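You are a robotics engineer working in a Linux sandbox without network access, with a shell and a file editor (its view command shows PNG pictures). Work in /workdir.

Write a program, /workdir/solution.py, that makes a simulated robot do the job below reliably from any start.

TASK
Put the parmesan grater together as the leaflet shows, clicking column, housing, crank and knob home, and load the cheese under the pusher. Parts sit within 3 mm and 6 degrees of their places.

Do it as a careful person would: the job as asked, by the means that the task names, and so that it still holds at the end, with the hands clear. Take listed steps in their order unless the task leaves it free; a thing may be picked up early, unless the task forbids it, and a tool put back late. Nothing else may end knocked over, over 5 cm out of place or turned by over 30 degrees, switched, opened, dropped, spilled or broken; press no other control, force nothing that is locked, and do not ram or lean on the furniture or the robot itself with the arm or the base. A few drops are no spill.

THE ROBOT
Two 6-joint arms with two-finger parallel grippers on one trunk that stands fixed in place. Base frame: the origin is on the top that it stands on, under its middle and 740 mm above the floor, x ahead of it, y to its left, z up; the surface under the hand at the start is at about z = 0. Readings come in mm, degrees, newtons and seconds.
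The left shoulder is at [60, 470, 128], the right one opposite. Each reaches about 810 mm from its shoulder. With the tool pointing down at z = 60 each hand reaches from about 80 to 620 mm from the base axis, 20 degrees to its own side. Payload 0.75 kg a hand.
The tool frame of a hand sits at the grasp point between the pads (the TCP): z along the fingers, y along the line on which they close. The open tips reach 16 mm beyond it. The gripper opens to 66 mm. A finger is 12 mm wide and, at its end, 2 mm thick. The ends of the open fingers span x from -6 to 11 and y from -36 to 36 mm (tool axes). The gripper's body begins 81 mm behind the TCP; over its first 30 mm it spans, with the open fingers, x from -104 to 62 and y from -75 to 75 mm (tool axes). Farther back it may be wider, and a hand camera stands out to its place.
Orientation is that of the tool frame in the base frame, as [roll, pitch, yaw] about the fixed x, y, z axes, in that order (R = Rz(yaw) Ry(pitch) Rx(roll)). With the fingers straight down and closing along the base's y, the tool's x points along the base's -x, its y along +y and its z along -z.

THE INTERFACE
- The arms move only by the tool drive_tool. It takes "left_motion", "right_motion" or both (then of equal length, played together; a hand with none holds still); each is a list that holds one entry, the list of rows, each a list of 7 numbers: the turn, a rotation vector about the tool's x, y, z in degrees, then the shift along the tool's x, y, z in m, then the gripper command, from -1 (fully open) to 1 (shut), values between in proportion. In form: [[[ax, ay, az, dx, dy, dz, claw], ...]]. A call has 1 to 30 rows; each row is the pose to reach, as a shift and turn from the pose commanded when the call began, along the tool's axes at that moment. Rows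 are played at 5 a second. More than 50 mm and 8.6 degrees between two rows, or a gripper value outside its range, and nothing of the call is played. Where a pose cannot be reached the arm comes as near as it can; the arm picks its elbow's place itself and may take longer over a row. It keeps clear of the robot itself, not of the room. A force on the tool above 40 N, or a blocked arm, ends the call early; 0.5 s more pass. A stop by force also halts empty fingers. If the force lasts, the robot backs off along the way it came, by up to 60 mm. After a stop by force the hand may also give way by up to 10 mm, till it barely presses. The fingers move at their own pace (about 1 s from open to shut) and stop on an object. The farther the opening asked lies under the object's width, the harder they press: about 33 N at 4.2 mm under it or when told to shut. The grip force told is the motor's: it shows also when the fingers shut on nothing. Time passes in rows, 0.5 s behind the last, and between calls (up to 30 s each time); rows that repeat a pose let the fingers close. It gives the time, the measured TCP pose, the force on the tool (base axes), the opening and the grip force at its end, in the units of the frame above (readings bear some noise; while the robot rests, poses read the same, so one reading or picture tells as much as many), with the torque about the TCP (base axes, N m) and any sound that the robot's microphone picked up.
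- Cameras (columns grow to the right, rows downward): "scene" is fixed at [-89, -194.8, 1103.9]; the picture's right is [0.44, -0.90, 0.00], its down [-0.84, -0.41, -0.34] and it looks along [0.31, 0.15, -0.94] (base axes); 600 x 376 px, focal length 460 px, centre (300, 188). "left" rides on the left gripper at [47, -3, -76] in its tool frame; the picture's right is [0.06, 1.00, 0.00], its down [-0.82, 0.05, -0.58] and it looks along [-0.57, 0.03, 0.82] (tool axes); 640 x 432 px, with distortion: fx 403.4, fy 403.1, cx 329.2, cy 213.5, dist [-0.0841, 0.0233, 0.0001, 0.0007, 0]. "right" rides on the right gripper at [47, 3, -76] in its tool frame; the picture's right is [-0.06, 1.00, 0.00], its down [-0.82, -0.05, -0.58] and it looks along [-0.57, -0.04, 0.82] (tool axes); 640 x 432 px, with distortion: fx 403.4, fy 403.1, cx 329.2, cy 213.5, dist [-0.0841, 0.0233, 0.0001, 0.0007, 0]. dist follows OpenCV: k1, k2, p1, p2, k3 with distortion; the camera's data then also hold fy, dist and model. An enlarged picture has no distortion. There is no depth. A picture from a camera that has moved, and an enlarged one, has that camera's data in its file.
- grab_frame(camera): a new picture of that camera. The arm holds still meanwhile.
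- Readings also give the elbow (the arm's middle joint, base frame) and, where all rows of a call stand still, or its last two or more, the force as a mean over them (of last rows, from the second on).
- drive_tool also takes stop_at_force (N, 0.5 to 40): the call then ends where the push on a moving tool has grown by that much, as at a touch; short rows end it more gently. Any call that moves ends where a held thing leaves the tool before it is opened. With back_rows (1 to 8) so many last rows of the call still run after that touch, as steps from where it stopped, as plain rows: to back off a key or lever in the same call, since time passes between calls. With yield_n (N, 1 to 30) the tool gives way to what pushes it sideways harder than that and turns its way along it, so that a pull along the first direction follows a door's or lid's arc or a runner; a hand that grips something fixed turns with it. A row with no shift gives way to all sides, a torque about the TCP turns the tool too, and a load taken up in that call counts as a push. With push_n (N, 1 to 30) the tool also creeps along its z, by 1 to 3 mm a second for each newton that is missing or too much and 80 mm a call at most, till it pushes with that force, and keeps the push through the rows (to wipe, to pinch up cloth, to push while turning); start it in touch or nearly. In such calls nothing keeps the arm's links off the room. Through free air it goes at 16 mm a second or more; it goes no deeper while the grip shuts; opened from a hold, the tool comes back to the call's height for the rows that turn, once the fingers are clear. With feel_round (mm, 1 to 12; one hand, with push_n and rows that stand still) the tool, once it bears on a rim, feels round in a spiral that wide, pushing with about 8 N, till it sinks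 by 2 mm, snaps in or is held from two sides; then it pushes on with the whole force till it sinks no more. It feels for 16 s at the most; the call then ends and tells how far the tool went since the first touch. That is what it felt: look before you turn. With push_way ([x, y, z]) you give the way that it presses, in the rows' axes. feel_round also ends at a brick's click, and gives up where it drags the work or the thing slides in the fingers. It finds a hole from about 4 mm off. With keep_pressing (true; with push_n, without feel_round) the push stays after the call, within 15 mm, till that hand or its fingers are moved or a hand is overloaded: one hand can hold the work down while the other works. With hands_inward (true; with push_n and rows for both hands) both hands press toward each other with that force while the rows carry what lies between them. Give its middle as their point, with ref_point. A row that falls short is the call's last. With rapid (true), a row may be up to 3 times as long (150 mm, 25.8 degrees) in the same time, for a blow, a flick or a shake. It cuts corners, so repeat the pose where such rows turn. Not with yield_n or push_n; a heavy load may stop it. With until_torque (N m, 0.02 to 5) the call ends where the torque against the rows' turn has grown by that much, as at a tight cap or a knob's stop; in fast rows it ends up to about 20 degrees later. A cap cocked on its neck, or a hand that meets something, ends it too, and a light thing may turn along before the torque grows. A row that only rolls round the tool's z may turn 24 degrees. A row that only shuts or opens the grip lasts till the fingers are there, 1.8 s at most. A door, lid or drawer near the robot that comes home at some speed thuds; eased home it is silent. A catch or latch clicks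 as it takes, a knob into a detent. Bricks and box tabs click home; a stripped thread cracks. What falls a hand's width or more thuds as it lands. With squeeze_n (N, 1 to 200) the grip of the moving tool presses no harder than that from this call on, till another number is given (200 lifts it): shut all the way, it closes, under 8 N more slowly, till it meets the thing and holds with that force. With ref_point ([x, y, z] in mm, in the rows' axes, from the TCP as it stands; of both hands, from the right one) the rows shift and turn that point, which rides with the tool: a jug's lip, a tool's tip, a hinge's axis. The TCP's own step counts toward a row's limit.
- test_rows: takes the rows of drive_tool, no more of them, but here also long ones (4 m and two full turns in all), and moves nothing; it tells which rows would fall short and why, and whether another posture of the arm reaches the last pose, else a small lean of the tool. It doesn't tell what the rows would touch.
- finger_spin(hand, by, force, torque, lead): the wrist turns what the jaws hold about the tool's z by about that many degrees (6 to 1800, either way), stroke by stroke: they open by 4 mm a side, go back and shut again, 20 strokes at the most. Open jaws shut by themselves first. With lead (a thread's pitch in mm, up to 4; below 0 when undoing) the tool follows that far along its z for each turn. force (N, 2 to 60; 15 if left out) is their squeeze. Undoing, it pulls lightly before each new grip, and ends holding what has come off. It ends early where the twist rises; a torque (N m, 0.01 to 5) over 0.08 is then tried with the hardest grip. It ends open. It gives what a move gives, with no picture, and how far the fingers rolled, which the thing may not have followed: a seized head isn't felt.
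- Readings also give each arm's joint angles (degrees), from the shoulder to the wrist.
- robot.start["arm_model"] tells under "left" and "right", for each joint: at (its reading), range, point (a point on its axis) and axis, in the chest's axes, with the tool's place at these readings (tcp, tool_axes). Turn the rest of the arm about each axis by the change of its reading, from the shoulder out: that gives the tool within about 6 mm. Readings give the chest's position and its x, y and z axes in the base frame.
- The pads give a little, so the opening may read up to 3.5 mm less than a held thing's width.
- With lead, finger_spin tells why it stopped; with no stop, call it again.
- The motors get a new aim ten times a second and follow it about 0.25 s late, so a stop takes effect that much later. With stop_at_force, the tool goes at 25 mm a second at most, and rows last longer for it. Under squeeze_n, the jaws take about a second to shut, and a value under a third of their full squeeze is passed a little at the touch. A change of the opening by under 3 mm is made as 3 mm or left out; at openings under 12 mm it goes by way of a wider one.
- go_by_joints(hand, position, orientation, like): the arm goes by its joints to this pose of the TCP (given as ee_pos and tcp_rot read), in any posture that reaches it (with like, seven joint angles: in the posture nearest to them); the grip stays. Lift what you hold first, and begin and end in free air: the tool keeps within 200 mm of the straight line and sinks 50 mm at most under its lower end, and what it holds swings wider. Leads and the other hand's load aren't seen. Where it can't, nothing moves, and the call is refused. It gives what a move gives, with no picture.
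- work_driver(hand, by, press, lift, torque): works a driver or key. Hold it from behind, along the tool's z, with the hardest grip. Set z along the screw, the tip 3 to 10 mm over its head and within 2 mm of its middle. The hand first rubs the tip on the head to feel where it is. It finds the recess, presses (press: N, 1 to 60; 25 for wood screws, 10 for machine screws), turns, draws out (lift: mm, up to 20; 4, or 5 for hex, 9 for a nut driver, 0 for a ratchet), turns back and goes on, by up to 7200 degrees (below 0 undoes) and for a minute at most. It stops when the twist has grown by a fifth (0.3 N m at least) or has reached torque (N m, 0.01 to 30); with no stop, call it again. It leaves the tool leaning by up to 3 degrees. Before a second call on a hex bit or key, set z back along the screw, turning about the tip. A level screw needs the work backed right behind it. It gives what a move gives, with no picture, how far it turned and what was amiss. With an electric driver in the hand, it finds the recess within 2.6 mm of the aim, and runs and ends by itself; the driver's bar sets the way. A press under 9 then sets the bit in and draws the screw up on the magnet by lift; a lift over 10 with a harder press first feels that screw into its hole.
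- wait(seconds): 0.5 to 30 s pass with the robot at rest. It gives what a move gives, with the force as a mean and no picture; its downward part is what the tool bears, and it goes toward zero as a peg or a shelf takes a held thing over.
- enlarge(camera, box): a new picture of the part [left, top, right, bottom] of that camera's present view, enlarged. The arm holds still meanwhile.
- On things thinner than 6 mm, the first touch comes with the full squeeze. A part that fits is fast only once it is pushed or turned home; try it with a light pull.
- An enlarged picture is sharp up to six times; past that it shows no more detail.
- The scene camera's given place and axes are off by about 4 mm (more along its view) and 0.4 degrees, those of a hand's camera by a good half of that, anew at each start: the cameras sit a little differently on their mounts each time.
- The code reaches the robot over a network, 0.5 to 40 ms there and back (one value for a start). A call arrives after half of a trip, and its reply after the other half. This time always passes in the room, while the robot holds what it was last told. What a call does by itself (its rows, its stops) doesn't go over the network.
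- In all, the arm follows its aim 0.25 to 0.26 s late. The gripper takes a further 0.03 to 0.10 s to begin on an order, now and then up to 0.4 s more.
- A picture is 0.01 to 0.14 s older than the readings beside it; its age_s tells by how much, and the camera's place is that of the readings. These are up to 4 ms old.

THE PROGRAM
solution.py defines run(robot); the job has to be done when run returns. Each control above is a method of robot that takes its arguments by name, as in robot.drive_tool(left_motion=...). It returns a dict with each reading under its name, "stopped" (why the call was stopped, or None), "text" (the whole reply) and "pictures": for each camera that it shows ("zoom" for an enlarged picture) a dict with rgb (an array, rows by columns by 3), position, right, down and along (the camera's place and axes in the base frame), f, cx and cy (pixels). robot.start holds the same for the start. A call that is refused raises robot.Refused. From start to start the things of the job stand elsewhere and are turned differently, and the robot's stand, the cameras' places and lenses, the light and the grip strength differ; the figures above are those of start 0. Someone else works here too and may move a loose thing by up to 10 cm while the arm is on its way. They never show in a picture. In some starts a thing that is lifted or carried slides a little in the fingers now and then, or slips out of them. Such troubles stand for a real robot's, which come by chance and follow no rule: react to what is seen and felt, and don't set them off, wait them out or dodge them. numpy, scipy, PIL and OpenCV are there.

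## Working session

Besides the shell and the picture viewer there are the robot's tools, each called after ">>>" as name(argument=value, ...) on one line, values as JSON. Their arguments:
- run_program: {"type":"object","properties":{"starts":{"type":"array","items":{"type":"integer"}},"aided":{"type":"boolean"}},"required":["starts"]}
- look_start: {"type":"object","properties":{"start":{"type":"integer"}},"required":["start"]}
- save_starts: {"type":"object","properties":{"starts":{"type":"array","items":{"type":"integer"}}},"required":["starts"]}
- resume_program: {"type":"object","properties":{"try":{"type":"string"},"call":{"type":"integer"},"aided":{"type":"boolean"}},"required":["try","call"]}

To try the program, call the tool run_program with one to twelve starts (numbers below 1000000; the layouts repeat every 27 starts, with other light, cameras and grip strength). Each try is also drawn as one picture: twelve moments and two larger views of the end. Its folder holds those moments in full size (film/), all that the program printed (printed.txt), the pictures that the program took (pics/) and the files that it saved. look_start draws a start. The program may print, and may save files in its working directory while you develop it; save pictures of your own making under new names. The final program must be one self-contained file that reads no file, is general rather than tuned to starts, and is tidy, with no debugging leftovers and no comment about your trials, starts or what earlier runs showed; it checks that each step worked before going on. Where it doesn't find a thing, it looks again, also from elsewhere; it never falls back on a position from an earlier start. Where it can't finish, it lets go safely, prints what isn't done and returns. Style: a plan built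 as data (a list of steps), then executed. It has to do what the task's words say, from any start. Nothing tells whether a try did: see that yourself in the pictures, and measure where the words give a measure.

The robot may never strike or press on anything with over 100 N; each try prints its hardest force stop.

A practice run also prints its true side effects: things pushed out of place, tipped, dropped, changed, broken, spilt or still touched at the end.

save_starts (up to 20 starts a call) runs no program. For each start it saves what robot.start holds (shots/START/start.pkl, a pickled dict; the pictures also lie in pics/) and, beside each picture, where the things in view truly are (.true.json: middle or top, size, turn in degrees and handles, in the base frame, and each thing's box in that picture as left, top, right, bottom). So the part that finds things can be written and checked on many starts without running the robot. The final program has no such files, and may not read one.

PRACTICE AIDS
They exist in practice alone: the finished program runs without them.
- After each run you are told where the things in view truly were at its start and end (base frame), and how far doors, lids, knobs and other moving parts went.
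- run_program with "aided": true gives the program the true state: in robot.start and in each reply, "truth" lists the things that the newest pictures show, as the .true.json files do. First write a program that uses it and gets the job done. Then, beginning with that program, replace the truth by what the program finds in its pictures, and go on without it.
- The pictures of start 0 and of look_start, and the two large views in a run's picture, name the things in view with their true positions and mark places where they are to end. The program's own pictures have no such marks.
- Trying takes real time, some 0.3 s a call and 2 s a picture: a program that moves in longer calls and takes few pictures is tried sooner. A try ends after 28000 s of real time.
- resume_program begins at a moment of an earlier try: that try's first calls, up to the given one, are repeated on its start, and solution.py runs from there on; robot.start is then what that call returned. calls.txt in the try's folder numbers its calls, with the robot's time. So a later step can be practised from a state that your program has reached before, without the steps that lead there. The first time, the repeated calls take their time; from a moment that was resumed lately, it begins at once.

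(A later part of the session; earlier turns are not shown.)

```bash
cd /workdir && cat src/d_view.py src/e_belief.py
```

```text
# ----------------------------------------------------------------------------------------------
# Pictures: their edges and colours, and how well poses of a shape match them
# ----------------------------------------------------------------------------------------------
# An arm at one moment: its joint readings, its opening and the key of its joints' play.
Stance = namedtuple("Stance", "q opening play")
TABLE_TINT = np.array([-0.12, 0.0, 0.06])


def camera_pose(picture):
    axes = np.column_stack([picture["right"], picture["down"], picture["along"]])
    return pose(Rotation.from_matrix(axes).as_matrix(), picture["position"])


def white_balance(picture):
    """Gains that give the table, the bluest thing in the picture, its known tint."""
    pixels = np.log(cv2.blur(np.float32(picture["rgb"]), (5, 5))[::4, ::4].reshape(-1, 3) + 1)
    pixels = pixels[pixels[:, 1] > math.log(50)]
    blue = pixels[:, 2] - pixels[:, 0]
    table = np.median((pixels - pixels[:, 1:2])[blue > np.percentile(blue, 95) - 0.1], axis=0)
    return np.exp(TABLE_TINT - table).astype(np.float32)


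def ramp(value, none, full):
    return np.clip((value - none) / (full - none), 0, 1)


class View:
    """One picture of a hand's camera, freed of distortion."""

    def __init__(self, picture, hand, stances, gains, mount):
        self.hand, self.stances, self.f = hand, stances, picture["f"]
        self.centre = np.array([picture["cx"], picture["cy"]]) - 0.5
        self.image, self.gains = np.ascontiguousarray(picture["rgb"], np.uint8), gains
        if picture.get("dist") is not None:
            lens, ideal = (np.array([[self.f, 0, self.centre[0]], [0, fy, self.centre[1]], [0, 0, 1]])
                           for fy in (picture["fy"], self.f))
            self.image = cv2.undistort(self.image, lens, np.array(picture["dist"]), None, ideal)
        self.free = np.zeros(self.image.shape[:2], np.uint8)
        self.free[4:-4, 4:-4] = 1
        for quad in gripper_shape(round(stances[hand].opening)).quads:
            if quad[:, 2].max() > -60:
                corners = np.int32(self.pixels(apply(inverse(mount), quad)))
                cv2.fillConvexPoly(self.free, cv2.convexHull(corners), 0)

    def pixels(self, points):
        return self.f * points[..., :2] / np.maximum(points[..., 2:], 5.0) + self.centre

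    def cells(self, x, y, z):
        """Flat indices of the pixels of points in the camera's frame, kept within the picture."""
        rows, columns = self.free.shape
        scale = np.float32(self.f) / np.maximum(z, np.float32(0.01))
        u = np.clip(x * scale + np.float32(self.centre[0] + 0.5), 0, columns - 1).astype(np.int32)
        v = np.clip(y * scale + np.float32(self.centre[1] + 0.5), 0, rows - 1).astype(np.int32)
        return v * columns + u

    @lru_cache(maxsize=14)
    def gradients(self):
        """The colour gradients in 64ths, and the size of those that the grain alone makes."""
        smooth = cv2.GaussianBlur(np.float32(self.image), (0, 0), 0.9)
        gx, gy = (np.int16(8 * cv2.Sobel(smooth, -1, *way)) for way in ((1, 0), (0, 1)))
        return gx, gy, max(0.4, float(np.median(np.linalg.norm(gx[::3, ::3], axis=2))) / 64)

    @lru_cache(maxsize=14)
    def edge_distances(self):
        """For eight directions, the distance to the nearest edge in quarter pixels."""
        gx, gy, grain = self.gradients()
        edge = np.nonzero(cv2.Canny(gx, gy, 64 * (0.7 + 1.3 * grain), 64 * (1.5 + 2 * grain),
                                    L2gradient=True))
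        gx, gy = np.float32(gx[edge]), np.float32(gy[edge])
        angles = np.arctan2(2 * (gx * gy).sum(1), (gx * gx - gy * gy).sum(1))
        blank, result = np.ones_like(self.free), []
        for direction in np.arange(8) * math.pi / 4:
            blank[edge] = np.cos(angles - direction) < 0.75
            distance = np.minimum(cv2.distanceTransform(blank, cv2.DIST_L2, 3), 64)
            result.append(cv2.convertScaleAbs(distance, alpha=4))
        return result

    @lru_cache(maxsize=14)
    def edge_map(self, level):
        """Nearness to an edge of each direction, less what clutter would give by chance."""
        width = 2 ** (level / 1.5)
        table = np.uint8(120 * np.exp(-np.arange(256) / 4 / (1.5 * width)))
        near = [cv2.LUT(distance, table) for distance in self.edge_distances()]
        size = (int(8 * width) + 9,) * 2
        return np.ravel([cv2.addWeighted(m, 1, cv2.blur(m, size), -0.7, 0, dtype=cv2.CV_8S)
                         for m in near])

    @lru_cache(maxsize=50)
    def colour(self, name):
        """How much each pixel is of a colour, from 0 to 100."""
        if name == "glossy black":
            return np.maximum(self.colour("black"), np.uint8(0.55 * self.colour("pale")))
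        r, g, b = cv2.split(cv2.GaussianBlur(self.image * self.gains, (0, 0), 1.0) + 4)
        red, blue, light = np.log(r / g), np.log(b / g), np.maximum(np.maximum(r, g), b)
        glare = ramp(np.float32(cv2.blur(self.image, (3, 3))[..., :2].min(2)), 235, 250)
        table = ramp(blue - red, 0.04, 0.1) * ramp(blue, -0.06, -0.02) * ramp(light, 45, 60) * (1 - glare)
        if table.mean() > 0.02:
            light *= 150 / np.clip(np.percentile(light[table > 0][::16], 70), 100, 220)
        rules = {
            "table": lambda: table,
            "green": lambda: ramp(red, -0.1, -0.2) * ramp(blue, -0.1, -0.2),
            "red": lambda: ramp(red + blue, 0.1, 0.2) * ramp(red, 0.2, 0.3),
            "wood": lambda: ramp(red, 0.17, 0.24) * ramp(red + blue, 0.15, 0.05) * ramp(light, 95, 125),
            "yellow": lambda: (ramp(red + 0.6 * blue, -0.06, -0.11) * ramp(red, -0.1, 0)
                               * ramp(light, 70, 100)),
            "dull yellow": lambda: (ramp(red + 0.6 * blue, 0, -0.06) * ramp(blue, -0.15, -0.22)
                                    * ramp(red, -0.1, 0) * ramp(light, 45, 65)),
            "shaded yellow": lambda: (ramp(blue, -0.28, -0.35) * ramp(red, 0.36, 0.28)
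                                      * ramp(light, 30, 45)),
            "pale": lambda: ramp(red, 0.27, 0.2) * ramp(red + glare, -0.06, -0.02) * ramp(light, 40, 60),
            "black": lambda: ramp(light, 85, 65) * ramp(red, 0.45, 0.3),
            "steel": lambda: ramp(red, 0.27, 0.2) * (1 - table)}
        return np.uint8(100 * rules[name]())

    def spots(self, poses, points):
        """Pixel indices of points (poses x 3 x points) of a thing at poses in the camera's frame."""
        return self.cells(*np.moveaxis(poses[:, :3, :3] @ points + poses[:, :3, 3:], 1, 0))

    def edge_match(self, poses, cells, across, tolerance):
        normals = poses[:, :2, :3] @ across
        bins = (np.arctan2(normals[:, 1], normals[:, 0]) * np.float32(8 / math.pi)
                + np.float32(16.5)).astype(np.int32) & 7
        level = int(np.clip(round(1.5 * math.log2(tolerance)), 0, 7))
        return self.edge_map(level)[bins * self.free.size + cells] / np.float32(100)

    def edges_near(self, pixels, normals, reach):
        """Offsets and weights of the strongest edges along the normal of each pixel."""
        steps = np.arange(-int(reach) - 1, int(reach) + 2)
        grid = np.float32(pixels[:, None] + steps[:, None] * normals[:, None])
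        gx, gy, grain = self.gradients()
        gx, gy = (cv2.remap(g, grid, None, cv2.INTER_LINEAR) / 64 for g in (gx, gy))
        nx, ny = normals[:, 0, None, None], normals[:, 1, None, None]
        across = np.linalg.norm(gx * nx + gy * ny, axis=2)
        along = np.linalg.norm(gx * ny - gy * nx, axis=2)[:, 1:-1]
        before, here, after = across[:, :-2], across[:, 1:-1], across[:, 2:]
        strength = np.maximum(here - 2 * along - 1.2 * grain, 0)
        strength *= (here > before) & (here >= after)
        offsets = steps[1:-1] + np.clip(
            0.5 * (before - after) / np.minimum(before - 2 * here + after, -1e-6), -1, 1)
        best = np.argsort(-strength, 1)[:, :3]
        strength = np.take_along_axis(strength, best, 1)
        return np.take_along_axis(offsets, best, 1), strength / (strength + 2.5)


# ----------------------------------------------------------------------------------------------
# Belief: the arms' errors and the things' poses under one covariance, fitted to edges in pictures
# ----------------------------------------------------------------------------------------------
def spread(millimetres, degrees):
    return np.concatenate([np.broadcast_to(millimetres, 3), np.broadcast_to(degrees, 3)]) * 1.0


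JOINT_OFFSETS = np.array([1.0, 1.2, 1.5, 2.5, 2.5, 2.5])
JOINT_PLAY = np.array([0.1, 0.12, 0.15, 0.35, 0.25, 0.25])
RANDOM = np.random.default_rng(0)
# What a view shows of a thing: edge points and normals in the thing's frame, the thing's pose in
# the camera's frame, pixels to a millimetre, and the share of its edges that is in sight.
Sight = namedtuple("Sight", "points across relative scale share")


def play_kept(q, earlier):
    """How much of the joints' play is still the same after moving from the earlier angles."""
    return math.exp(-norm(q - earlier) / 40)


def pixel_motion(view, sight):
    """Pixels and normals of a sight, and each pixel's normal motion as the thing moves."""
    points = apply(sight.relative, sight.points)
    normals = unit((sight.across @ sight.relative[:3, :3].T)[:, :2])
    depth = -np.sum(normals * points[:, :2], 1) / points[:, 2]
    motion = view.f / points[:, 2:] * np.column_stack([normals, depth]) @ sight.relative[:3, :3]
    return (view.pixels(points), normals,
            np.hstack([motion, np.radians(np.cross(sight.points, motion))]))


def small_moves(steps, centre):
    """Poses for rows of shift and turn, the turn being about a centre."""
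    result = np.tile(np.eye(4, dtype=np.float32), (len(steps), 1, 1))
    result[:, :3, :3] = Rotation.from_rotvec(steps[:, 3:], degrees=True).as_matrix()
    result[:, :3, 3] = steps[:, :3] + centre - result[:, :3, :3] @ centre
    return result


class Belief:
    """Each entry is a pose or six joint angles. A thing's pose is relative to its holder."""

    def __init__(self, mounts):
        self.mean, self.holder, self.covariance = {}, {}, np.zeros((0, 0))
        for hand, mount in mounts.items():
            self.add((hand, "stand"), shift(shoulder(hand)), spread(3, 0.4))
            self.add((hand, "offsets"), np.zeros(6), JOINT_OFFSETS)
            self.add((hand, "mount"), mount, spread(2, 0.3))

    def copy(self):
        other = copy.copy(self)
        other.mean, other.holder = dict(self.mean), dict(self.holder)
        other.covariance = self.covariance.copy()
        return other

    def rows(self, key):
        first = 6 * list(self.mean).index(key)
        return slice(first, first + 6)

    def drop(self, key):
        if key in self.mean:
            self.covariance = np.delete(np.delete(self.covariance, self.rows(key), 0),
                                        self.rows(key), 1)
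            del self.mean[key]
            self.holder.pop(key, None)

    def add(self, key, mean, deviation):
        self.drop(key)
        self.mean[key] = mean
        self.covariance = np.pad(self.covariance, (0, 6))
        self.covariance[-6:, -6:] = np.diag(np.square(deviation))

    def put(self, name, where, deviation, holder=None, about=None):
        self.add(name, where, np.zeros(6))
        self.holder[name] = holder
        self.doubt(name, deviation, about)

    def doubt(self, name, deviation, about=None):
        """Allows for a thing's having moved, about its middle or about a frame on it."""
        root = adjoint(shift(SHAPES[name].middle) if about is None else about) * deviation
        self.covariance[self.rows(name), self.rows(name)] += root @ root.T

    def add_play(self, key, earlier, kept):
        self.add(key, kept * self.mean[earlier], np.zeros(6))
        self.covariance[-6:] = kept * self.covariance[self.rows(earlier)]
        self.covariance[:, -6:] = kept * self.covariance[:, self.rows(earlier)]
        self.covariance[-6:, -6:] += np.diag(JOINT_PLAY ** 2 * (1 - kept ** 2))

    def stand(self, hand):
        return self.mean[hand, "stand"] @ shift(-shoulder(hand))

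    def where(self, name, stances=None):
        """The pose of a thing or of a hand's tool."""
        if name in SIDE:
            q, _, play = stances[name]
            return self.stand(name) @ tool_pose(name, q + self.mean[name, "offsets"] + self.mean[play])
        holder = self.holder[name]
        return self.where(holder, stances) @ self.mean[name] if holder else self.mean[name]

    def camera(self, view):
        return self.where(view.hand, view.stances) @ self.mean[view.hand, "mount"]

    def motion(self, name, stances):
        """How a thing or a tool moves in the room with each entry of the belief."""
        result = np.zeros((6, len(self.covariance)))
        if name in SIDE:
            q, _, play = stances[name]
            q = q + self.mean[name, "offsets"]
            joints = adjoint(shift(tool_pose(name, q)[:3, 3])) @ jacobian(name, q)
            result[:, self.rows((name, "offsets"))] = result[:, self.rows(play)] = joints
            result[:, self.rows((name, "stand"))] = adjoint(self.mean[name, "stand"])
        elif name:
            result = self.motion(self.holder[name], stances)
            result[:, self.rows(name)] = adjoint(self.where(name, stances))
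        return result

    def seen_motion(self, view, name):
        """The same for a thing against a camera, in the thing's frame."""
        result = self.motion(name, view.stances) - self.motion(view.hand, view.stances)
        result[:, self.rows((view.hand, "mount"))] = -adjoint(self.camera(view))
        return adjoint(inverse(self.where(name, view.stances))) @ result

    def hidden(self, eye, points, stances, but=None):
        """Which points the grippers and the known things hide from the eye."""
        hidden = np.zeros(len(points), bool)
        shapes = {hand: gripper_shape(round(stances[hand].opening)) for hand in SIDE}
        shapes.update({name: SHAPES[name] for name in self.holder if name != but})
        for name, shape in shapes.items():
            if "board" not in name:
                into = inverse(self.where(name, stances))
                hidden |= shape.hides(apply(into, eye), apply(into, points), 0.5)
        return hidden

    def sight(self, view, name, most=320):
        camera, where = self.camera(view), self.where(name, view.stances)
        relative = inverse(camera) @ where
        points, across, _ = SHAPES[name].edges(inverse(relative)[:3, 3], most)
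        seen = apply(relative, points)
        pixels = view.pixels(seen)
        keep = (seen[:, 2] > 25) & np.all((pixels > 4) & (pixels + 5 < view.free.shape[::-1]), 1)
        keep[keep] = ~self.hidden(camera[:3, 3], apply(where, points[keep]), view.stances, name)
        scale = view.f / np.median(seen[keep, 2]) if keep.any() else 1.0
        return Sight(points[keep], across[keep], relative, scale, keep.sum() / max(len(keep), 1))

    def set_from(self, prior, change):
        for i, (key, mean) in enumerate(prior.items()):
            step = change[6 * i:6 * i + 6]
            if mean.ndim == 1:
                self.mean[key] = mean + step
            else:
                centre = SHAPES[key].middle if key in SHAPES else np.zeros(3)
                moved = centre + step[:3] + np.cross(np.radians(step[3:]), centre)
                self.mean[key] = mean @ pose(turn(step[3:]), moved) @ shift(-centre)

    def seek(self, view, name):
        """The change of the belief that best lays a thing on a picture, found by sampling."""
        sight, middle = self.sight(view, name, 200), SHAPES[name].middle
        centred = adjoint(shift(-middle)) @ self.seen_motion(view, name)
        covariance = centred @ self.covariance @ centred.T + 1e-6 * np.eye(6)
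        root = np.linalg.cholesky(covariance)
        motion = pixel_motion(view, sight)[2] @ adjoint(shift(middle)) @ root
        effects, axes = np.linalg.eigh(motion.T @ motion / len(motion))
        effects, root = np.sqrt(np.maximum(effects, 1e-9)), root @ axes
        finest = math.sqrt(sight.scale)
        if effects.max() < 0.7 * finest:
            return np.zeros(len(self.covariance))
        points, across = np.float32(sight.points.T), np.float32(sight.across.T)
        draws = RANDOM.normal(size=(3000, 6)) * np.linspace(0, 1.8, 3000)[:, None] ** 0.7
        for tolerance, kept in zip(np.geomspace(max(min(effects.max() / 2.5, 9 * finest), finest),
                                                finest, 8), (60, 40, 30, 20, 12, 8, 4, 1)):
            poses = np.float32(sight.relative) @ small_moves(draws @ root.T, middle)
            match = view.edge_match(poses, view.spots(poses, points), across, tolerance)
            score = match.sum(1) / (match.shape[1] + 15) - 0.003 * np.sum(draws ** 2, 1)
            best = draws[np.argsort(-score)[:kept]]
            steps = RANDOM.normal(size=(800, 6)) * np.minimum(0.6, 0.6 * tolerance / effects)
            draws = np.vstack([best, best[np.arange(800) % kept] + steps])
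        return self.covariance @ centred.T @ np.linalg.solve(covariance, root @ best[0])

    def fit(self, pairs, change=None, widths=(2.0, 1.0)):
        """An iterated Kalman update from the edges of (view, thing) pairs."""
        prior, size = dict(self.mean), len(self.covariance)
        change = np.zeros(size) if change is None else change
        posterior = self.covariance
        for width in widths:
            self.set_from(prior, change)
            terms = []
            for view, name in pairs:
                sight = self.sight(view, name)
                if len(sight.points) > 8:
                    pixels, normals, motion = pixel_motion(view, sight)
                    grain, moves = math.sqrt(max(sight.scale, 1)), self.seen_motion(view, name)
                    offsets, weights = view.edges_near(pixels, normals, 2.5 * width * grain + 1)
                    offsets = offsets + (motion @ moves @ change)[:, None]
                    worth = min(1.0, 40 * math.sqrt(sight.share) / len(pixels))
                    terms.append((moves, motion / grain, offsets / grain, weights, worth))
            for sigma in width * np.array([1.0, 0.85, 0.7, 0.6, 0.55]):
                information, pull = np.zeros((size, size)), np.zeros(size)
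                for moves, motion, offsets, weights, worth in terms:
                    errors = offsets - (motion @ (moves @ change))[:, None]
                    odds = weights * np.exp(-0.5 * (errors / sigma) ** 2)
                    odds *= worth / sigma ** 2 / (odds.sum(1, keepdims=True) + 0.15)
                    information += moves.T @ (motion.T * odds.sum(1) @ motion) @ moves
                    pull += moves.T @ (motion.T @ np.sum(odds * offsets, 1))
                posterior = np.linalg.solve(np.eye(size) + self.covariance @ information,
                                            self.covariance)
                change = posterior @ pull
        self.set_from(prior, change)
        self.covariance = (posterior + posterior.T) / 2

    def support(self, view, name):
        """The share of a thing's edges in sight that the picture bears out, and how many those are."""
        sight = self.sight(view, name)
        if len(sight.points) < 12:
            return 0.0, 0.0
        grain = math.sqrt(max(sight.scale, 1))
        offsets, weights = view.edges_near(*pixel_motion(view, sight)[:2], 2 * grain + 1)
        found = ramp(weights, 0.05, 0.3) * ramp(np.abs(offsets) / grain, 1.5, 0.6)
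        return float(found.max(1).mean()), sight.share

    def tint(self, view, name):
        """The share of a thing's faces in sight that has its colour."""
        camera, where = self.camera(view), self.where(name, view.stances)
        points = apply(where, SHAPES[name].face_points(apply(inverse(where), camera[:3, 3])))
        points = points[~self.hidden(camera[:3, 3], points, view.stances, name)]
        cells = view.cells(*apply(inverse(camera), points).T)
        cells = cells[view.free.ravel()[cells] > 0]
        return (view.colour(COLOURS[name]).ravel()[cells].sum() / 100 + 2.4) / (len(cells) + 3)
```

```bash
cd /workdir && cat src/f_search.py src/g_room.py
```

```text
# ----------------------------------------------------------------------------------------------
# Finding a thing in pictures, wherever and however it lies
# ----------------------------------------------------------------------------------------------
TABLE = np.array([[20.0, -640.0], [700.0, 640.0]])
# Where a thing's colour is sure to show, if not at its middle: point, colour, slack in mm.
MARKS = {"drum": ((0, 0, 93), "green", 22), "crank": ((0, 0, 10), "black", 0),
         "hopper": ((0, 0, 16), "red", 22), "housing": ((0, 0, 59), "pale", 10),
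         "leaflet": ((0, -75, 30), "pale", 20), "wide board": ((0, 0, 6), "wood", 50),
         "small board": ((0, 0, 6), "wood", 50), "cheese": ((0, 0, 15.5), "yellow", 8)}
# Its own directions that point up in the ways that a thing can rest.
UPS = np.array([Z, Z, Z, Z, X, -X, Y, -Y, -Z])


def upright(up):
    """A rotation that turns this direction of a thing upward."""
    return frame(up, Y if abs(up[1]) < 0.9 else X)[:3, :3].T


def guesses(belief, views, name, region, count):
    """Random resting poses that put the thing where the views show its colour."""
    shape = SHAPES[name]
    mark, colour, slack = MARKS.get(name, (shape.middle, COLOURS[name], 0))
    yaws = Rotation.from_euler("z", RANDOM.uniform(0, 360, (1800, 1)), degrees=True).as_matrix()
    if name in LANDMARKS:
        turns, step, heights = yaws, 10.0, [mark[2]]
    else:
        turns = yaws @ np.array([upright(up) for up in UPS])[np.arange(1800) % len(UPS)]
        turns = np.vstack([turns, Rotation.random(1200, RANDOM).as_matrix()])
        step = min(7.0, shape.radius / 5)
        heights = np.arange(8, min(shape.radius + 28, 90), step)
    grid = np.stack(np.meshgrid(*(np.arange(a, b, step) for a, b in region.T), heights), -1)
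    grid = np.float32(grid.reshape(-1, 3))
    votes, voters = np.zeros(len(grid)), np.zeros(len(grid))
    for view in views:
        camera = belief.camera(view)
        scale = view.f / max(camera[2, 3], 150)
        paint = cv2.blur(view.colour(colour) * view.free, (int(6 * scale) + 1,) * 2)
        around = cv2.blur(view.colour(colour), (int(3 * shape.radius * scale),) * 2)
        paint = cv2.dilate(paint, np.ones((int(2 * slack * scale) + 1,) * 2, np.uint8))
        cells = view.cells(*apply(inverse(camera), grid).T)
        free = view.free.ravel()[cells]
        votes += free * ramp(paint.ravel()[cells], 20.0, 60.0) * ramp(around.ravel()[cells], 120.0, 60.0)
        voters += free
    odds = (votes / (voters + 0.25)) ** 8
    if odds.max() < 0.003:
        return np.zeros((0, 4, 4), np.float32)
    spots = grid[RANDOM.choice(len(grid), 4 * count, p=odds / odds.sum())]
    choice = RANDOM.integers(len(turns), size=len(spots))
    lowest = spots[:, 2] + (turns[:, 2] @ (shape.corners - mark).T).min(1)[choice]
    keep = np.flatnonzero((lowest > -4) & (lowest < 24))[:count]
    poses = np.tile(np.eye(4, dtype=np.float32), (len(keep), 1, 1))
    poses[:, :3, :3] = turns[choice[keep]]
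    poses[:, :3, 3] = spots[keep] - poses[:, :3, :3] @ mark
    poses[:, :2, 3] += RANDOM.uniform(-step / 2, step / 2, (len(keep), 2))
    return poses


def likeness(eyes, name, poses, tolerance, stride=1):
    """How well a thing at each pose matches the views' edges and colours (tolerance in mm)."""
    shape = SHAPES[name]
    total, count = np.zeros(len(poses)), np.full(len(poses), 40.0 / stride)
    middles = poses[:, :3, :3] @ np.float32(shape.middle) + poses[:, :3, 3]
    templates = shape.templates[..., ::stride]
    for view, camera in eyes:
        seen = apply(inverse(camera), middles)
        half = np.array(view.free.shape[::-1]) / 2
        outside = (np.abs(view.pixels(seen) - half) - half).max(1) * seen[:, 2] / view.f
        i = np.flatnonzero((seen[:, 2] > 40) & (outside < 0.6 * shape.radius))
        if len(i):
            toward = np.einsum("nj,njk->nk", np.float32(camera[:3, 3]) - middles[i], poses[i, :3, :3])
            nearest = (toward @ Shape.DIRECTIONS.T).argmax(1)
            points, across, inner, outer = np.moveaxis(templates[nearest], 1, 0)
            relative = np.float32(inverse(camera)) @ poses[i]
            free, paint = view.free.ravel(), view.colour(COLOURS[name]).ravel()
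            on, inner, outer = (view.spots(relative, group) for group in
                                (points, inner[..., ::2], outer[..., ::2]))
            match = view.edge_match(relative, on, across, tolerance * view.f / np.median(seen[i, 2]))
            total[i] += ((match * free[on]).sum(1) - 0.012 * ((100 - paint[inner]) * free[inner]).sum(1)
                         - 0.004 * (paint[outer] * free[outer]).sum(1))
            count[i] += free[on].sum(1)
    sunk = -(poses[:, 2, :3] @ shape.corners.T).min(1) - poses[:, 2, 3]
    return total / count - 0.2 * ramp(sunk, 4, 16) * (name not in LANDMARKS)


def distinct(poses, scores, middle, apart, most):
    """Indices of the best poses that differ from each other in place or by 25 degrees."""
    order = np.argsort(-scores)[:40 * most]
    places, turns = poses[order, :3, :3] @ middle + poses[order, :3, 3], poses[order, :3, :3]
    left, chosen = np.ones(len(order), bool), []
    while left.any() and len(chosen) < most:
        i = left.argmax()
        chosen.append(order[i])
        left &= ((np.linalg.norm(places - places[i], axis=1) > apart)
                 | (turns.reshape(-1, 9) @ turns[i].ravel() < 2.81))
    return chosen


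def candidates(belief, views, name, region, hint):
    """The few poses of a thing that match the views best, climbed to from random guesses."""
    shape, eyes = SHAPES[name], [(view, belief.camera(view)) for view in views]
    poses = guesses(belief, views, name, region, 6000 if name in LANDMARKS else 30000)
    if hint is not None:
        steps = RANDOM.normal(size=(3000, 6)) * spread(12, 25) * RANDOM.uniform(size=(3000, 1))
        poses = np.vstack([poses, np.float32(hint) @ small_moves(steps, shape.middle)])
    if not len(poses):
        return []
    coarse = float(np.clip(shape.radius / 9, 3.5, 12))
    freedom = spread([1, 1, 0.2], [0.2, 0.2, 1]) if name in LANDMARKS else np.ones(6)
    flips = small_moves(np.array([spread(0, way) for way in (
        0 * Z, 90 * Z, 180 * Z, -90 * Z, 180 * X, 180 * Y)]), shape.middle)
    scores = np.concatenate([likeness(eyes, name, batch, coarse, stride=2)
                             for batch in np.array_split(poses, 1 + len(poses) // 3000)])
    for tolerance, most in zip(np.geomspace(coarse, 1.5, 6), (200, 80, 30, 4, 12, 6)):
        poses = poses[distinct(poses, scores, shape.middle, 2 * coarse, most)]
        if most == 4:
            poses = (poses[:, None] @ flips[:4 if name in LANDMARKS else 6]).reshape(-1, 4, 4)
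        for size in (1.0, 0.6, 0.35):
            steps = RANDOM.normal(size=(len(poses), 14 if most > 50 else 40, 6))
            steps *= size * tolerance * spread(0.8, 75 / shape.radius) * freedom
            steps[:, 0] = 0
            tries = np.repeat(poses, steps.shape[1], 0) @ small_moves(steps.reshape(-1, 6), shape.middle)
            scores = likeness(eyes, name, tries, tolerance).reshape(len(poses), -1)
            poses = tries[scores.argmax(1) + steps.shape[1] * np.arange(len(poses))]
            scores = scores.max(1)
    return [pose(Rotation.from_matrix(poses[i, :3, :3]).as_matrix(), poses[i, :3, 3])
            for i in np.argsort(-scores) if scores[i] > 0.7 * scores.max()]


def evidence(belief, views, name):
    """How far the views together bear out a thing's edges and colour (0 to 1)."""
    total, weight = 0.0, 0.3
    for view in views:
        support, share = belief.support(view, name)
        if share:
            total += share * support * ramp(belief.tint(view, name), 0.1, 0.6)
            weight += share
    return total / weight


def levelled(where):
    return frame(Z, where[:3, 1], [*where[:2, 3], 0])


def between_its_ends(belief, views, where):
    """The leaflet's pose, slid along its lower edge to where it covers the table."""
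    runs, scores = np.arange(-330, 331, 3), 0
    points = apply(where, [(run, -95.3 + 0.574 * up, 0.82 * up) for up in (10, 20, 30) for run in runs])
    for view in views:
        camera = belief.camera(view)
        cells = view.cells(*apply(inverse(camera), points).T)
        free = view.free.ravel()[cells] & ~belief.hidden(camera[:3, 3], points, view.stances, "leaflet")
        scores += free * (0.5 * view.colour("pale").ravel()[cells] - 20
                          - view.colour("table").ravel()[cells])
    cover = np.convolve(np.tanh(scores / 100).reshape(3, -1).sum(0), np.ones(141), "valid")
    return where @ shift(runs[70 + cover.argmax()], 0, 0)


def followed(belief, views, name, where, deviation):
    """The belief with a thing put at a pose and then tracked through the views."""
    belief = belief.copy()
    belief.put(name, where, deviation)
    for view in sorted(views, key=lambda view: -belief.sight(view, name).share):
        belief = tracked_in(belief, view, name)[1]
    return belief


def found_in(belief, views, name, region, hint=None):
    """The evidence for a thing's best pose in the views, and the belief that has it there."""
    belief = belief.copy()
    belief.drop(name)
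    trials = [] if hint is None else [followed(belief, views, name, hint, spread(4, 4))]
    for where in candidates(belief, views, name, region, hint):
        if name in LANDMARKS:
            trial = followed(belief, views, name, levelled(where), spread([20, 20, 0.1], [0.03, 0.03, 5]))
            if name == "leaflet":
                where, trial = between_its_ends(trial, views, trial.where(name)), belief.copy()
                trial.put(name, where, spread([5, 5, 0.5], [0.5, 0.03, 2]))
                trial.fit([(view, name) for view in views], widths=(6, 4, 2, 1))
        else:
            trial = belief.copy()
            trial.put(name, where, spread(15, 10))
            trial.fit([(view, name) for view in views])
        trials.append(trial)
    return max(((evidence(trial, views, name), trial) for trial in trials
                if apply(trial.where(name), SHAPES[name].corners)[:, 2].min() > -6),
               key=lambda item: item[0], default=(0.0, belief))


def tracked_in(belief, view, name, least=0.45):
    """Whether a view shows a thing about where it is believed (None: out of sight), and the
    belief that has learnt from it."""
    sight = belief.sight(view, name, 200)
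    if sight.share < (0.15 if name in LANDMARKS else 0.08) or len(sight.points) < 10:
        return None, belief
    trial = belief.copy()
    trial.fit([(view, name)], trial.seek(view, name))
    colour = max(ramp(trial.tint(view, name), 0.1, 0.6), 0.65 if belief.holder[name] else 0)
    if trial.support(view, name)[0] * colour < least:
        return False, belief
    return True, trial


def peg_vote(belief, view):
    """How much of the wide board's peg a view shows where it is believed to be."""
    sight = belief.sight(view, "wide board", 2000)
    peg, poses = sight.points[:, 2] > 13, sight.relative[None]
    cells = view.spots(poses, sight.points[peg].T)
    foreign = np.max([view.colour(name) for name in ("pale", "red", "black")], 0)
    on_wood = cv2.dilate(foreign, np.ones((7, 7))).ravel()[cells] < 90
    return float(np.sum(view.edge_match(poses, cells, sight.across[peg].T, 2) * on_wood))


def yellow_at(belief, view, points):
    """How much a view shows of the cheese's colour (0 to 1) at those points that are in sight."""
    camera = belief.camera(view)
    cells = view.cells(*apply(inverse(camera), points).T)
    hidden = belief.hidden(camera[:3, 3], points, view.stances, "cheese")
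    return view.colour("shaded yellow").ravel()[cells[view.free.ravel()[cells] > hidden]] / 100


def cheese_vote(belief, view):
    """Above 0 where a view shows cheese down the chute, below 0 where it shows none."""
    top = [(x, y, 31) for x in range(-12, 13, 3) for y in range(-12, 13, 3)]
    yellow = yellow_at(belief, view, apply(belief.where("base") @ PLACES["cheese"], top))
    return np.sum(2 * yellow - 1) / len(top)


def funnel_cover(belief, view):
    """The share of the hopper's inside that a view shows covered by cheese."""
    points = SHAPES["hopper"].skin(2.5)
    inside = points[(points[:, 2] > 18) & (np.abs(points[:, :2]).max(1) < 9.5 + 0.56 * points[:, 2])]
    yellow = yellow_at(belief, view, apply(belief.where("hopper"), inside))
    return yellow.sum() / (len(yellow) + 20)


def wedged_cheese(belief, views):
    """The belief with the cheese caught on that side of the chute's top which the views bear out."""
    caught = shift(3, 0, 20.5) @ spin(24 * Y) @ shift(-SHAPES["cheese"].middle)
    trials = [followed(belief, views, "cheese", belief.where("hopper") @ twin @ caught, spread(1, 2))
              for twin in TWINS["hopper"]]
    return max(trials, key=lambda trial: evidence(trial, views, "cheese"))


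def mouth_vote(belief, view):
    """Above 0 where a view shows the housing's ends as believed, below 0 if they are swapped.

    The closed end has contrast round its small hole, the open end has it within its rim."""
    camera, barrel = belief.camera(view), belief.where("housing", view.stances) @ BARREL
    eye = apply(inverse(barrel), camera[:3, 3])
    end = np.sign(eye[2])
    points = apply(barrel, np.vstack(circles(*((r, 34 * end) for r in (6.3, 10.7, 23.2, 27.6)))))
    cells = view.cells(*apply(inverse(camera), points).T).reshape(4, -1)
    hidden = belief.hidden(camera[:3, 3], points, view.stances, "housing").reshape(4, -1)
    clear = np.all(view.free.ravel()[cells] & ~hidden, 0)
    if end * unit(eye - 34 * end * Z)[2] < 0.4 or clear.mean() < 0.5:
        return 0.0
    light = np.log(cv2.blur(view.image, (2, 2)).reshape(-1, 3)[cells[:, clear]].mean(2) + 5)
    hole, rim = np.median(np.abs(light[0::2] - light[1::2]), 1)
    return end * (hole - rim) / (hole + rim + 0.03)


# ----------------------------------------------------------------------------------------------
# Room to move: clearances, routes and grasps
# ----------------------------------------------------------------------------------------------
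BACK_WALL, SIDE_WALL, FAR = 705.0, -600.0, 40.0
OPEN = 66.0  # the gripper's widest opening
# How much wider than a part the fingers come to it and leave it.
GAPES = {**dict.fromkeys(PLACES, 13.0), "cheese": 7.0}
STANDOFF = 45.0  # from how far they do so
CROWDED = 125.0  # nearer than this to its own arm, the robot may hold the gripper back
# The robot's mast and the arms' feet, as spheres: x, y, z, radius.
ROBOT_FEET = np.array(
    [(0, 0, z, 55) for z in range(0, 800, 30)]
    + [(*shoulder(hand)[:2], z, 60) for hand in SIDE for z in (20, 50, 80, 110, 140)]
    + [(*point + shoulder(hand) * [1, 1, 0], 20) for hand in SIDE for point in circles((85, 0))[0]])


def box_distances(points, boxes):
    outside = np.maximum(boxes[:, None, 0::2] - points, points - boxes[:, None, 1::2])
    return (np.linalg.norm(np.maximum(outside, 0), axis=2) + np.minimum(outside.max(2), 0)).min(0)


def gripper_distances(points, opening):
    """From points in the tool frame to the fingers, or to the body with 5 mm to spare."""
    x0, x1, y0, y1 = (np.interp(points[:, 2], FINGER[:, 0], column) for column in FINGER.T[1:])
    x, y, z = points[:, 0], np.abs(points[:, 1]) - opening / 2, points[:, 2]
    outside = np.maximum([x0 - x, y0 - y, FINGER[0, 0] - z], [x - x1, y - y1, z - FINGER[-1, 0]])
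    fingers = np.linalg.norm(np.maximum(outside, 0), axis=0) + np.minimum(outside.max(0), 0)
    return np.minimum(fingers, box_distances(points, GRIPPER_BODY) - 5)


def link_distances(points, start, end):
    share = np.clip((points - start) @ (end - start) / norm(end - start) ** 2, 0, 1)
    return np.linalg.norm(points - start - share[:, None] * (end - start), axis=1)


def joint_travel(a, b):
    """About how far, in mm, some point of the hand goes between two postures."""
    return norm((a - b) * [8, 8, 7, 3.5, 3.5, 2])


def crowding(hand, q):
    """How near the gripper is to its own arm's foot and upper arm."""
    elbow, _, tool, _ = arm_chain(hand, q)
    corners = apply(tool, gripper_shape(66).corners)
    return min(link_distances(corners, shoulder(hand), end).min()
               for end in (shoulder(hand) * [1, 1, 0], elbow))


# A way to hold a part: the tool's pose in the part's frame, the width held, and how poor it is.
Grasp = namedtuple("Grasp", "tool width cost")
# A grasp applied to a part where it is: how poor that is, the hand, the tool's pose, the width.
Hold = namedtuple("Hold", "cost hand tool width")
NO_HOLD = Hold(math.inf, None, None, None)


@lru_cache(maxsize=None)
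def grasps(name):
    result = []
    for (centre, line, width), tilt in itertools.product(PINCHES[name], range(-165, 181, 15)):
        way = turn(tilt * line) @ (line[2] * line - Z)
        tool = frame(way, line, centre) @ shift(-PAD)
        if gripper_distances(apply(inverse(tool), SHAPES[name].skin(2.5)), width + 4).min() > -0.5:
            unusual = min(norm(np.subtract(centre, PINCHES[name][0][0])) / 12, 2.5)
            result.append(Grasp(tool, width, 0.5 * (tilt / 45) ** 2 + unusual))
    return sorted(result, key=lambda grasp: grasp.cost)


def cheapest(options, default=NO_HOLD):
    return min(options, key=lambda option: option[0], default=default)


class Room:
    """What one arm must keep clear of: the robot, clutter, and things, each by its berth."""

    def __init__(self, belief, stances, hand, clutter, berths, permits):
        self.hand, self.stand, self.permits = hand, belief.stand(hand), permits
        self.offsets = belief.mean[hand, "offsets"]
        self.boards = [(inverse(belief.where(name)), SHAPES[name].corners.max(0))
                       for name in belief.holder if "board" in name]
        self.wall = BACK_WALL if "leaflet" in belief.holder else 530.0
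        self.lowest = 0.0 if clutter is not None else 120.0
        self.load = None
        other = OTHER[hand]
        elbow, wrist, _, _ = arm_chain(other, stances[other].q + belief.mean[other, "offsets"])
        gripper = gripper_shape(round(stances[other].opening)).skin(8.0)
        groups = [(ROBOT_FEET[:, :3], ROBOT_FEET[:, 3]),
                  (np.linspace(shoulder(other), elbow, 10), 55), (np.linspace(elbow, wrist, 10), 50),
                  (apply(belief.where(other, stances), gripper), 8)]
        if clutter is not None:
            groups.append((clutter, 5))
        for name, holder in belief.holder.items():
            if holder == hand:
                self.load = belief.mean[name], SHAPES[name].corners
            elif name in berths:
                points = apply(belief.where(name, stances),
                               SHAPES[name].skin(5.0 if name in LANDMARKS else 2.5))
                groups.append((points[points[:, 2] > 13] if name in LANDMARKS else points,
                               berths[name]))
        self.points = np.vstack([points for points, _ in groups])
        self.radii = np.concatenate([np.broadcast_to(r, len(points)) for points, r in groups])
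        cells = np.round(self.points / 24)
        _, first, self.cell_of = np.unique(cells @ [1, 1e3, 1e6], True, True)
        self.cells, self.cell_radii = 24 * cells[first], np.zeros(len(first))
        np.maximum.at(self.cell_radii, self.cell_of,
                      self.radii + np.linalg.norm(self.points - 24 * cells, axis=1))

    def floor(self, points, margin=2.0):
        """The height of the table or board under each point."""
        heights = np.full(len(points), self.lowest)
        for into, half in self.boards:
            over = np.all(np.abs(apply(into, points)[:, :2]) < half[:2] + margin, 1)
            heights[over] = max(self.lowest, 12.0)
        return heights

    def joints(self, tool):
        """The joint readings that bring the tool to a pose, or None."""
        for q in postures(self.hand, inverse(self.stand) @ tool, -6):
            q = q - self.offsets
            if q[4] > 12 and np.all((q > JOINT_LOW + 2) & (q < JOINT_HIGH - 2)):
                return q
        return None

    def clearance(self, q, opening, loaded=True):
        """The least distance of the arm and its load from anything, up to FAR."""
        elbow, wrist, tool, _ = arm_chain(self.hand, q + self.offsets)
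        tool = self.stand @ tool
        into, load = inverse(tool), self.load if loaded else None

        def distances(points):
            local = apply(into, points)
            result = gripper_distances(local, opening)
            if load:
                box = np.column_stack([load[1].min(0), load[1].max(0)]).reshape(1, 6)
                result = np.minimum(result, box_distances(apply(inverse(load[0]), local), box))
            return result

        def with_forearm(points):
            return np.minimum(distances(points), link_distances(points, elbow, wrist) - 45)

        corners = gripper_shape(round(opening)).corners
        corners = apply(tool, np.vstack([corners, apply(*load)]) if load else corners)
        heel = shoulder(self.hand) + about_z(-SIDE[self.hand] * q[0]) @ about_y(q[1]) @ (UPPER_ARM * Z)
        least = min(FAR, (corners[:, 2] + 1 - self.floor(corners)).min(), wrist[2] - 55,
                    self.wall - corners[:, 0].max(), min(corners[:, 1].min(), heel[1] - 35) - SIDE_WALL,
                    distances(np.linspace(shoulder(self.hand), elbow, 8)).min() - 45)
        near = (with_forearm(self.cells) - self.cell_radii < least)[self.cell_of]
        if near.any():
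            least = min(least, (with_forearm(self.points[near]) - self.radii[near]).min())
        return least

    def route(self, start, goal, opening):
        """Postures from start to goal with clear ways between them, as low as can be; or None."""
        ends = [(q, self.clearance(q, opening) - 1.5) for q in (start, goal)]

        def clear(a, b, berth):
            shares = np.linspace(0, 1, 2 + int(joint_travel(a, b) / 18))
            for q in a + RANDOM.permutation(shares)[:, None] * (b - a):
                needed = min(berth, *(room + 0.12 * joint_travel(q, end) for end, room in ends))
                if self.clearance(q, opening) < needed:
                    return False
            return True

        def raised(q, height, scatter):
            tool = self.stand @ tool_pose(self.hand, q + self.offsets)
            above = self.joints(shift(height * Z) @ tool)
            above = q - [0, height / 8, 0, 0, 0, 0] if above is None else above
            return np.clip(above + scatter * RANDOM.normal(size=6) * [1, 1, 1, 2, 2, 3],
                           [-60, -50, 25, -150, 15, -170], [150, 65, 150, 150, 122, 170])

        if clear(start, goal, 22):
            return [goal]
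        for attempt in range(400):
            height, scatter = min(40 + 6 * attempt, 330), np.clip((attempt - 30) / 8, 0, 14)
            path = [raised(q, height * RANDOM.uniform(0.1, 1), scatter * RANDOM.uniform())
                    for q in (start, goal)]
            path = [q + (other - q) * RANDOM.uniform(0, scatter / 20, 6)
                    for q, other in zip(path, path[::-1])]
            if all(clear(*leg, 22 if attempt < 250 else 12)
                   for leg in (path, (start, path[0]), (path[1], goal))):
                return path + [goal]
        return None

    def strain(self, tools):
        """The postures for tool poses and how awkward they are (infinite: out of reach)."""
        qs = []
        for tool in tools:
            qs.append(self.joints(tool))
            if qs[-1] is None or np.abs(qs[-1] - qs[0]).max() > 45:
                return qs, math.inf
        qs = np.array(qs)
        spare = np.minimum(qs - JOINT_LOW, JOINT_HIGH - qs).min()
        return qs, (3 * ramp(spare, 15, 3) ** 2 + 3 * ramp(qs[:, 4].min(), 40, 12) ** 2
                    + 3 * ramp(qs[:, 2].min(), 48, 22) ** 2 + ramp(abs(qs[0, 3]), 50, 150)
                    + 3 * ramp(crowding(self.hand, qs[0]), CROWDED + 5, 70))

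    def cost(self, tools, opening, limit=math.inf):
        """How awkward and how tight it is to pass through tool poses (infinite: impossible)."""
        qs, cost = self.strain(tools)
        least = FAR
        for q in qs:
            if cost + 5 / least >= limit:
                return math.inf
            least = min(least, self.clearance(q, opening, loaded=False))
            if least < 0.6:
                return math.inf
        cost += 5 / least
        if cost >= limit or (crowding(self.hand, qs[0]) < CROWDED and not self.permits(self.hand, qs)):
            return math.inf
        return cost

    def hold(self, name, tool, width, way_out=FAR * Z, limit=math.inf):
        """Rates a tool pose that the fingers come to along their length and leave by a way out."""
        lean = 0.8 * (1 + tool[2, 2]) + 2 * tool[2, 1] ** 2
        if tool[2, 2] > 0.1 or lean >= limit:
            return NO_HOLD
        tools = [tool, tool @ shift(0, 0, -STANDOFF / 2), tool @ shift(0, 0, -STANDOFF),
                 shift(way_out / 2) @ tool, shift(way_out) @ tool]
        cost = self.cost(tools, min(OPEN, width + GAPES[name]), limit - lean)
        return Hold(lean + cost, self.hand, tool, width)

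    def best_hold(self, name, where, grasp, limit=math.inf, **options):
        """The best of the like ways to apply a grasp to a part."""
        best = NO_HOLD
        for twin in TWINS[name]:
            best = cheapest([best, self.hold(name, where @ twin @ grasp.tool, grasp.width,
                                             limit=min(limit, best.cost), **options)])
        return best
```

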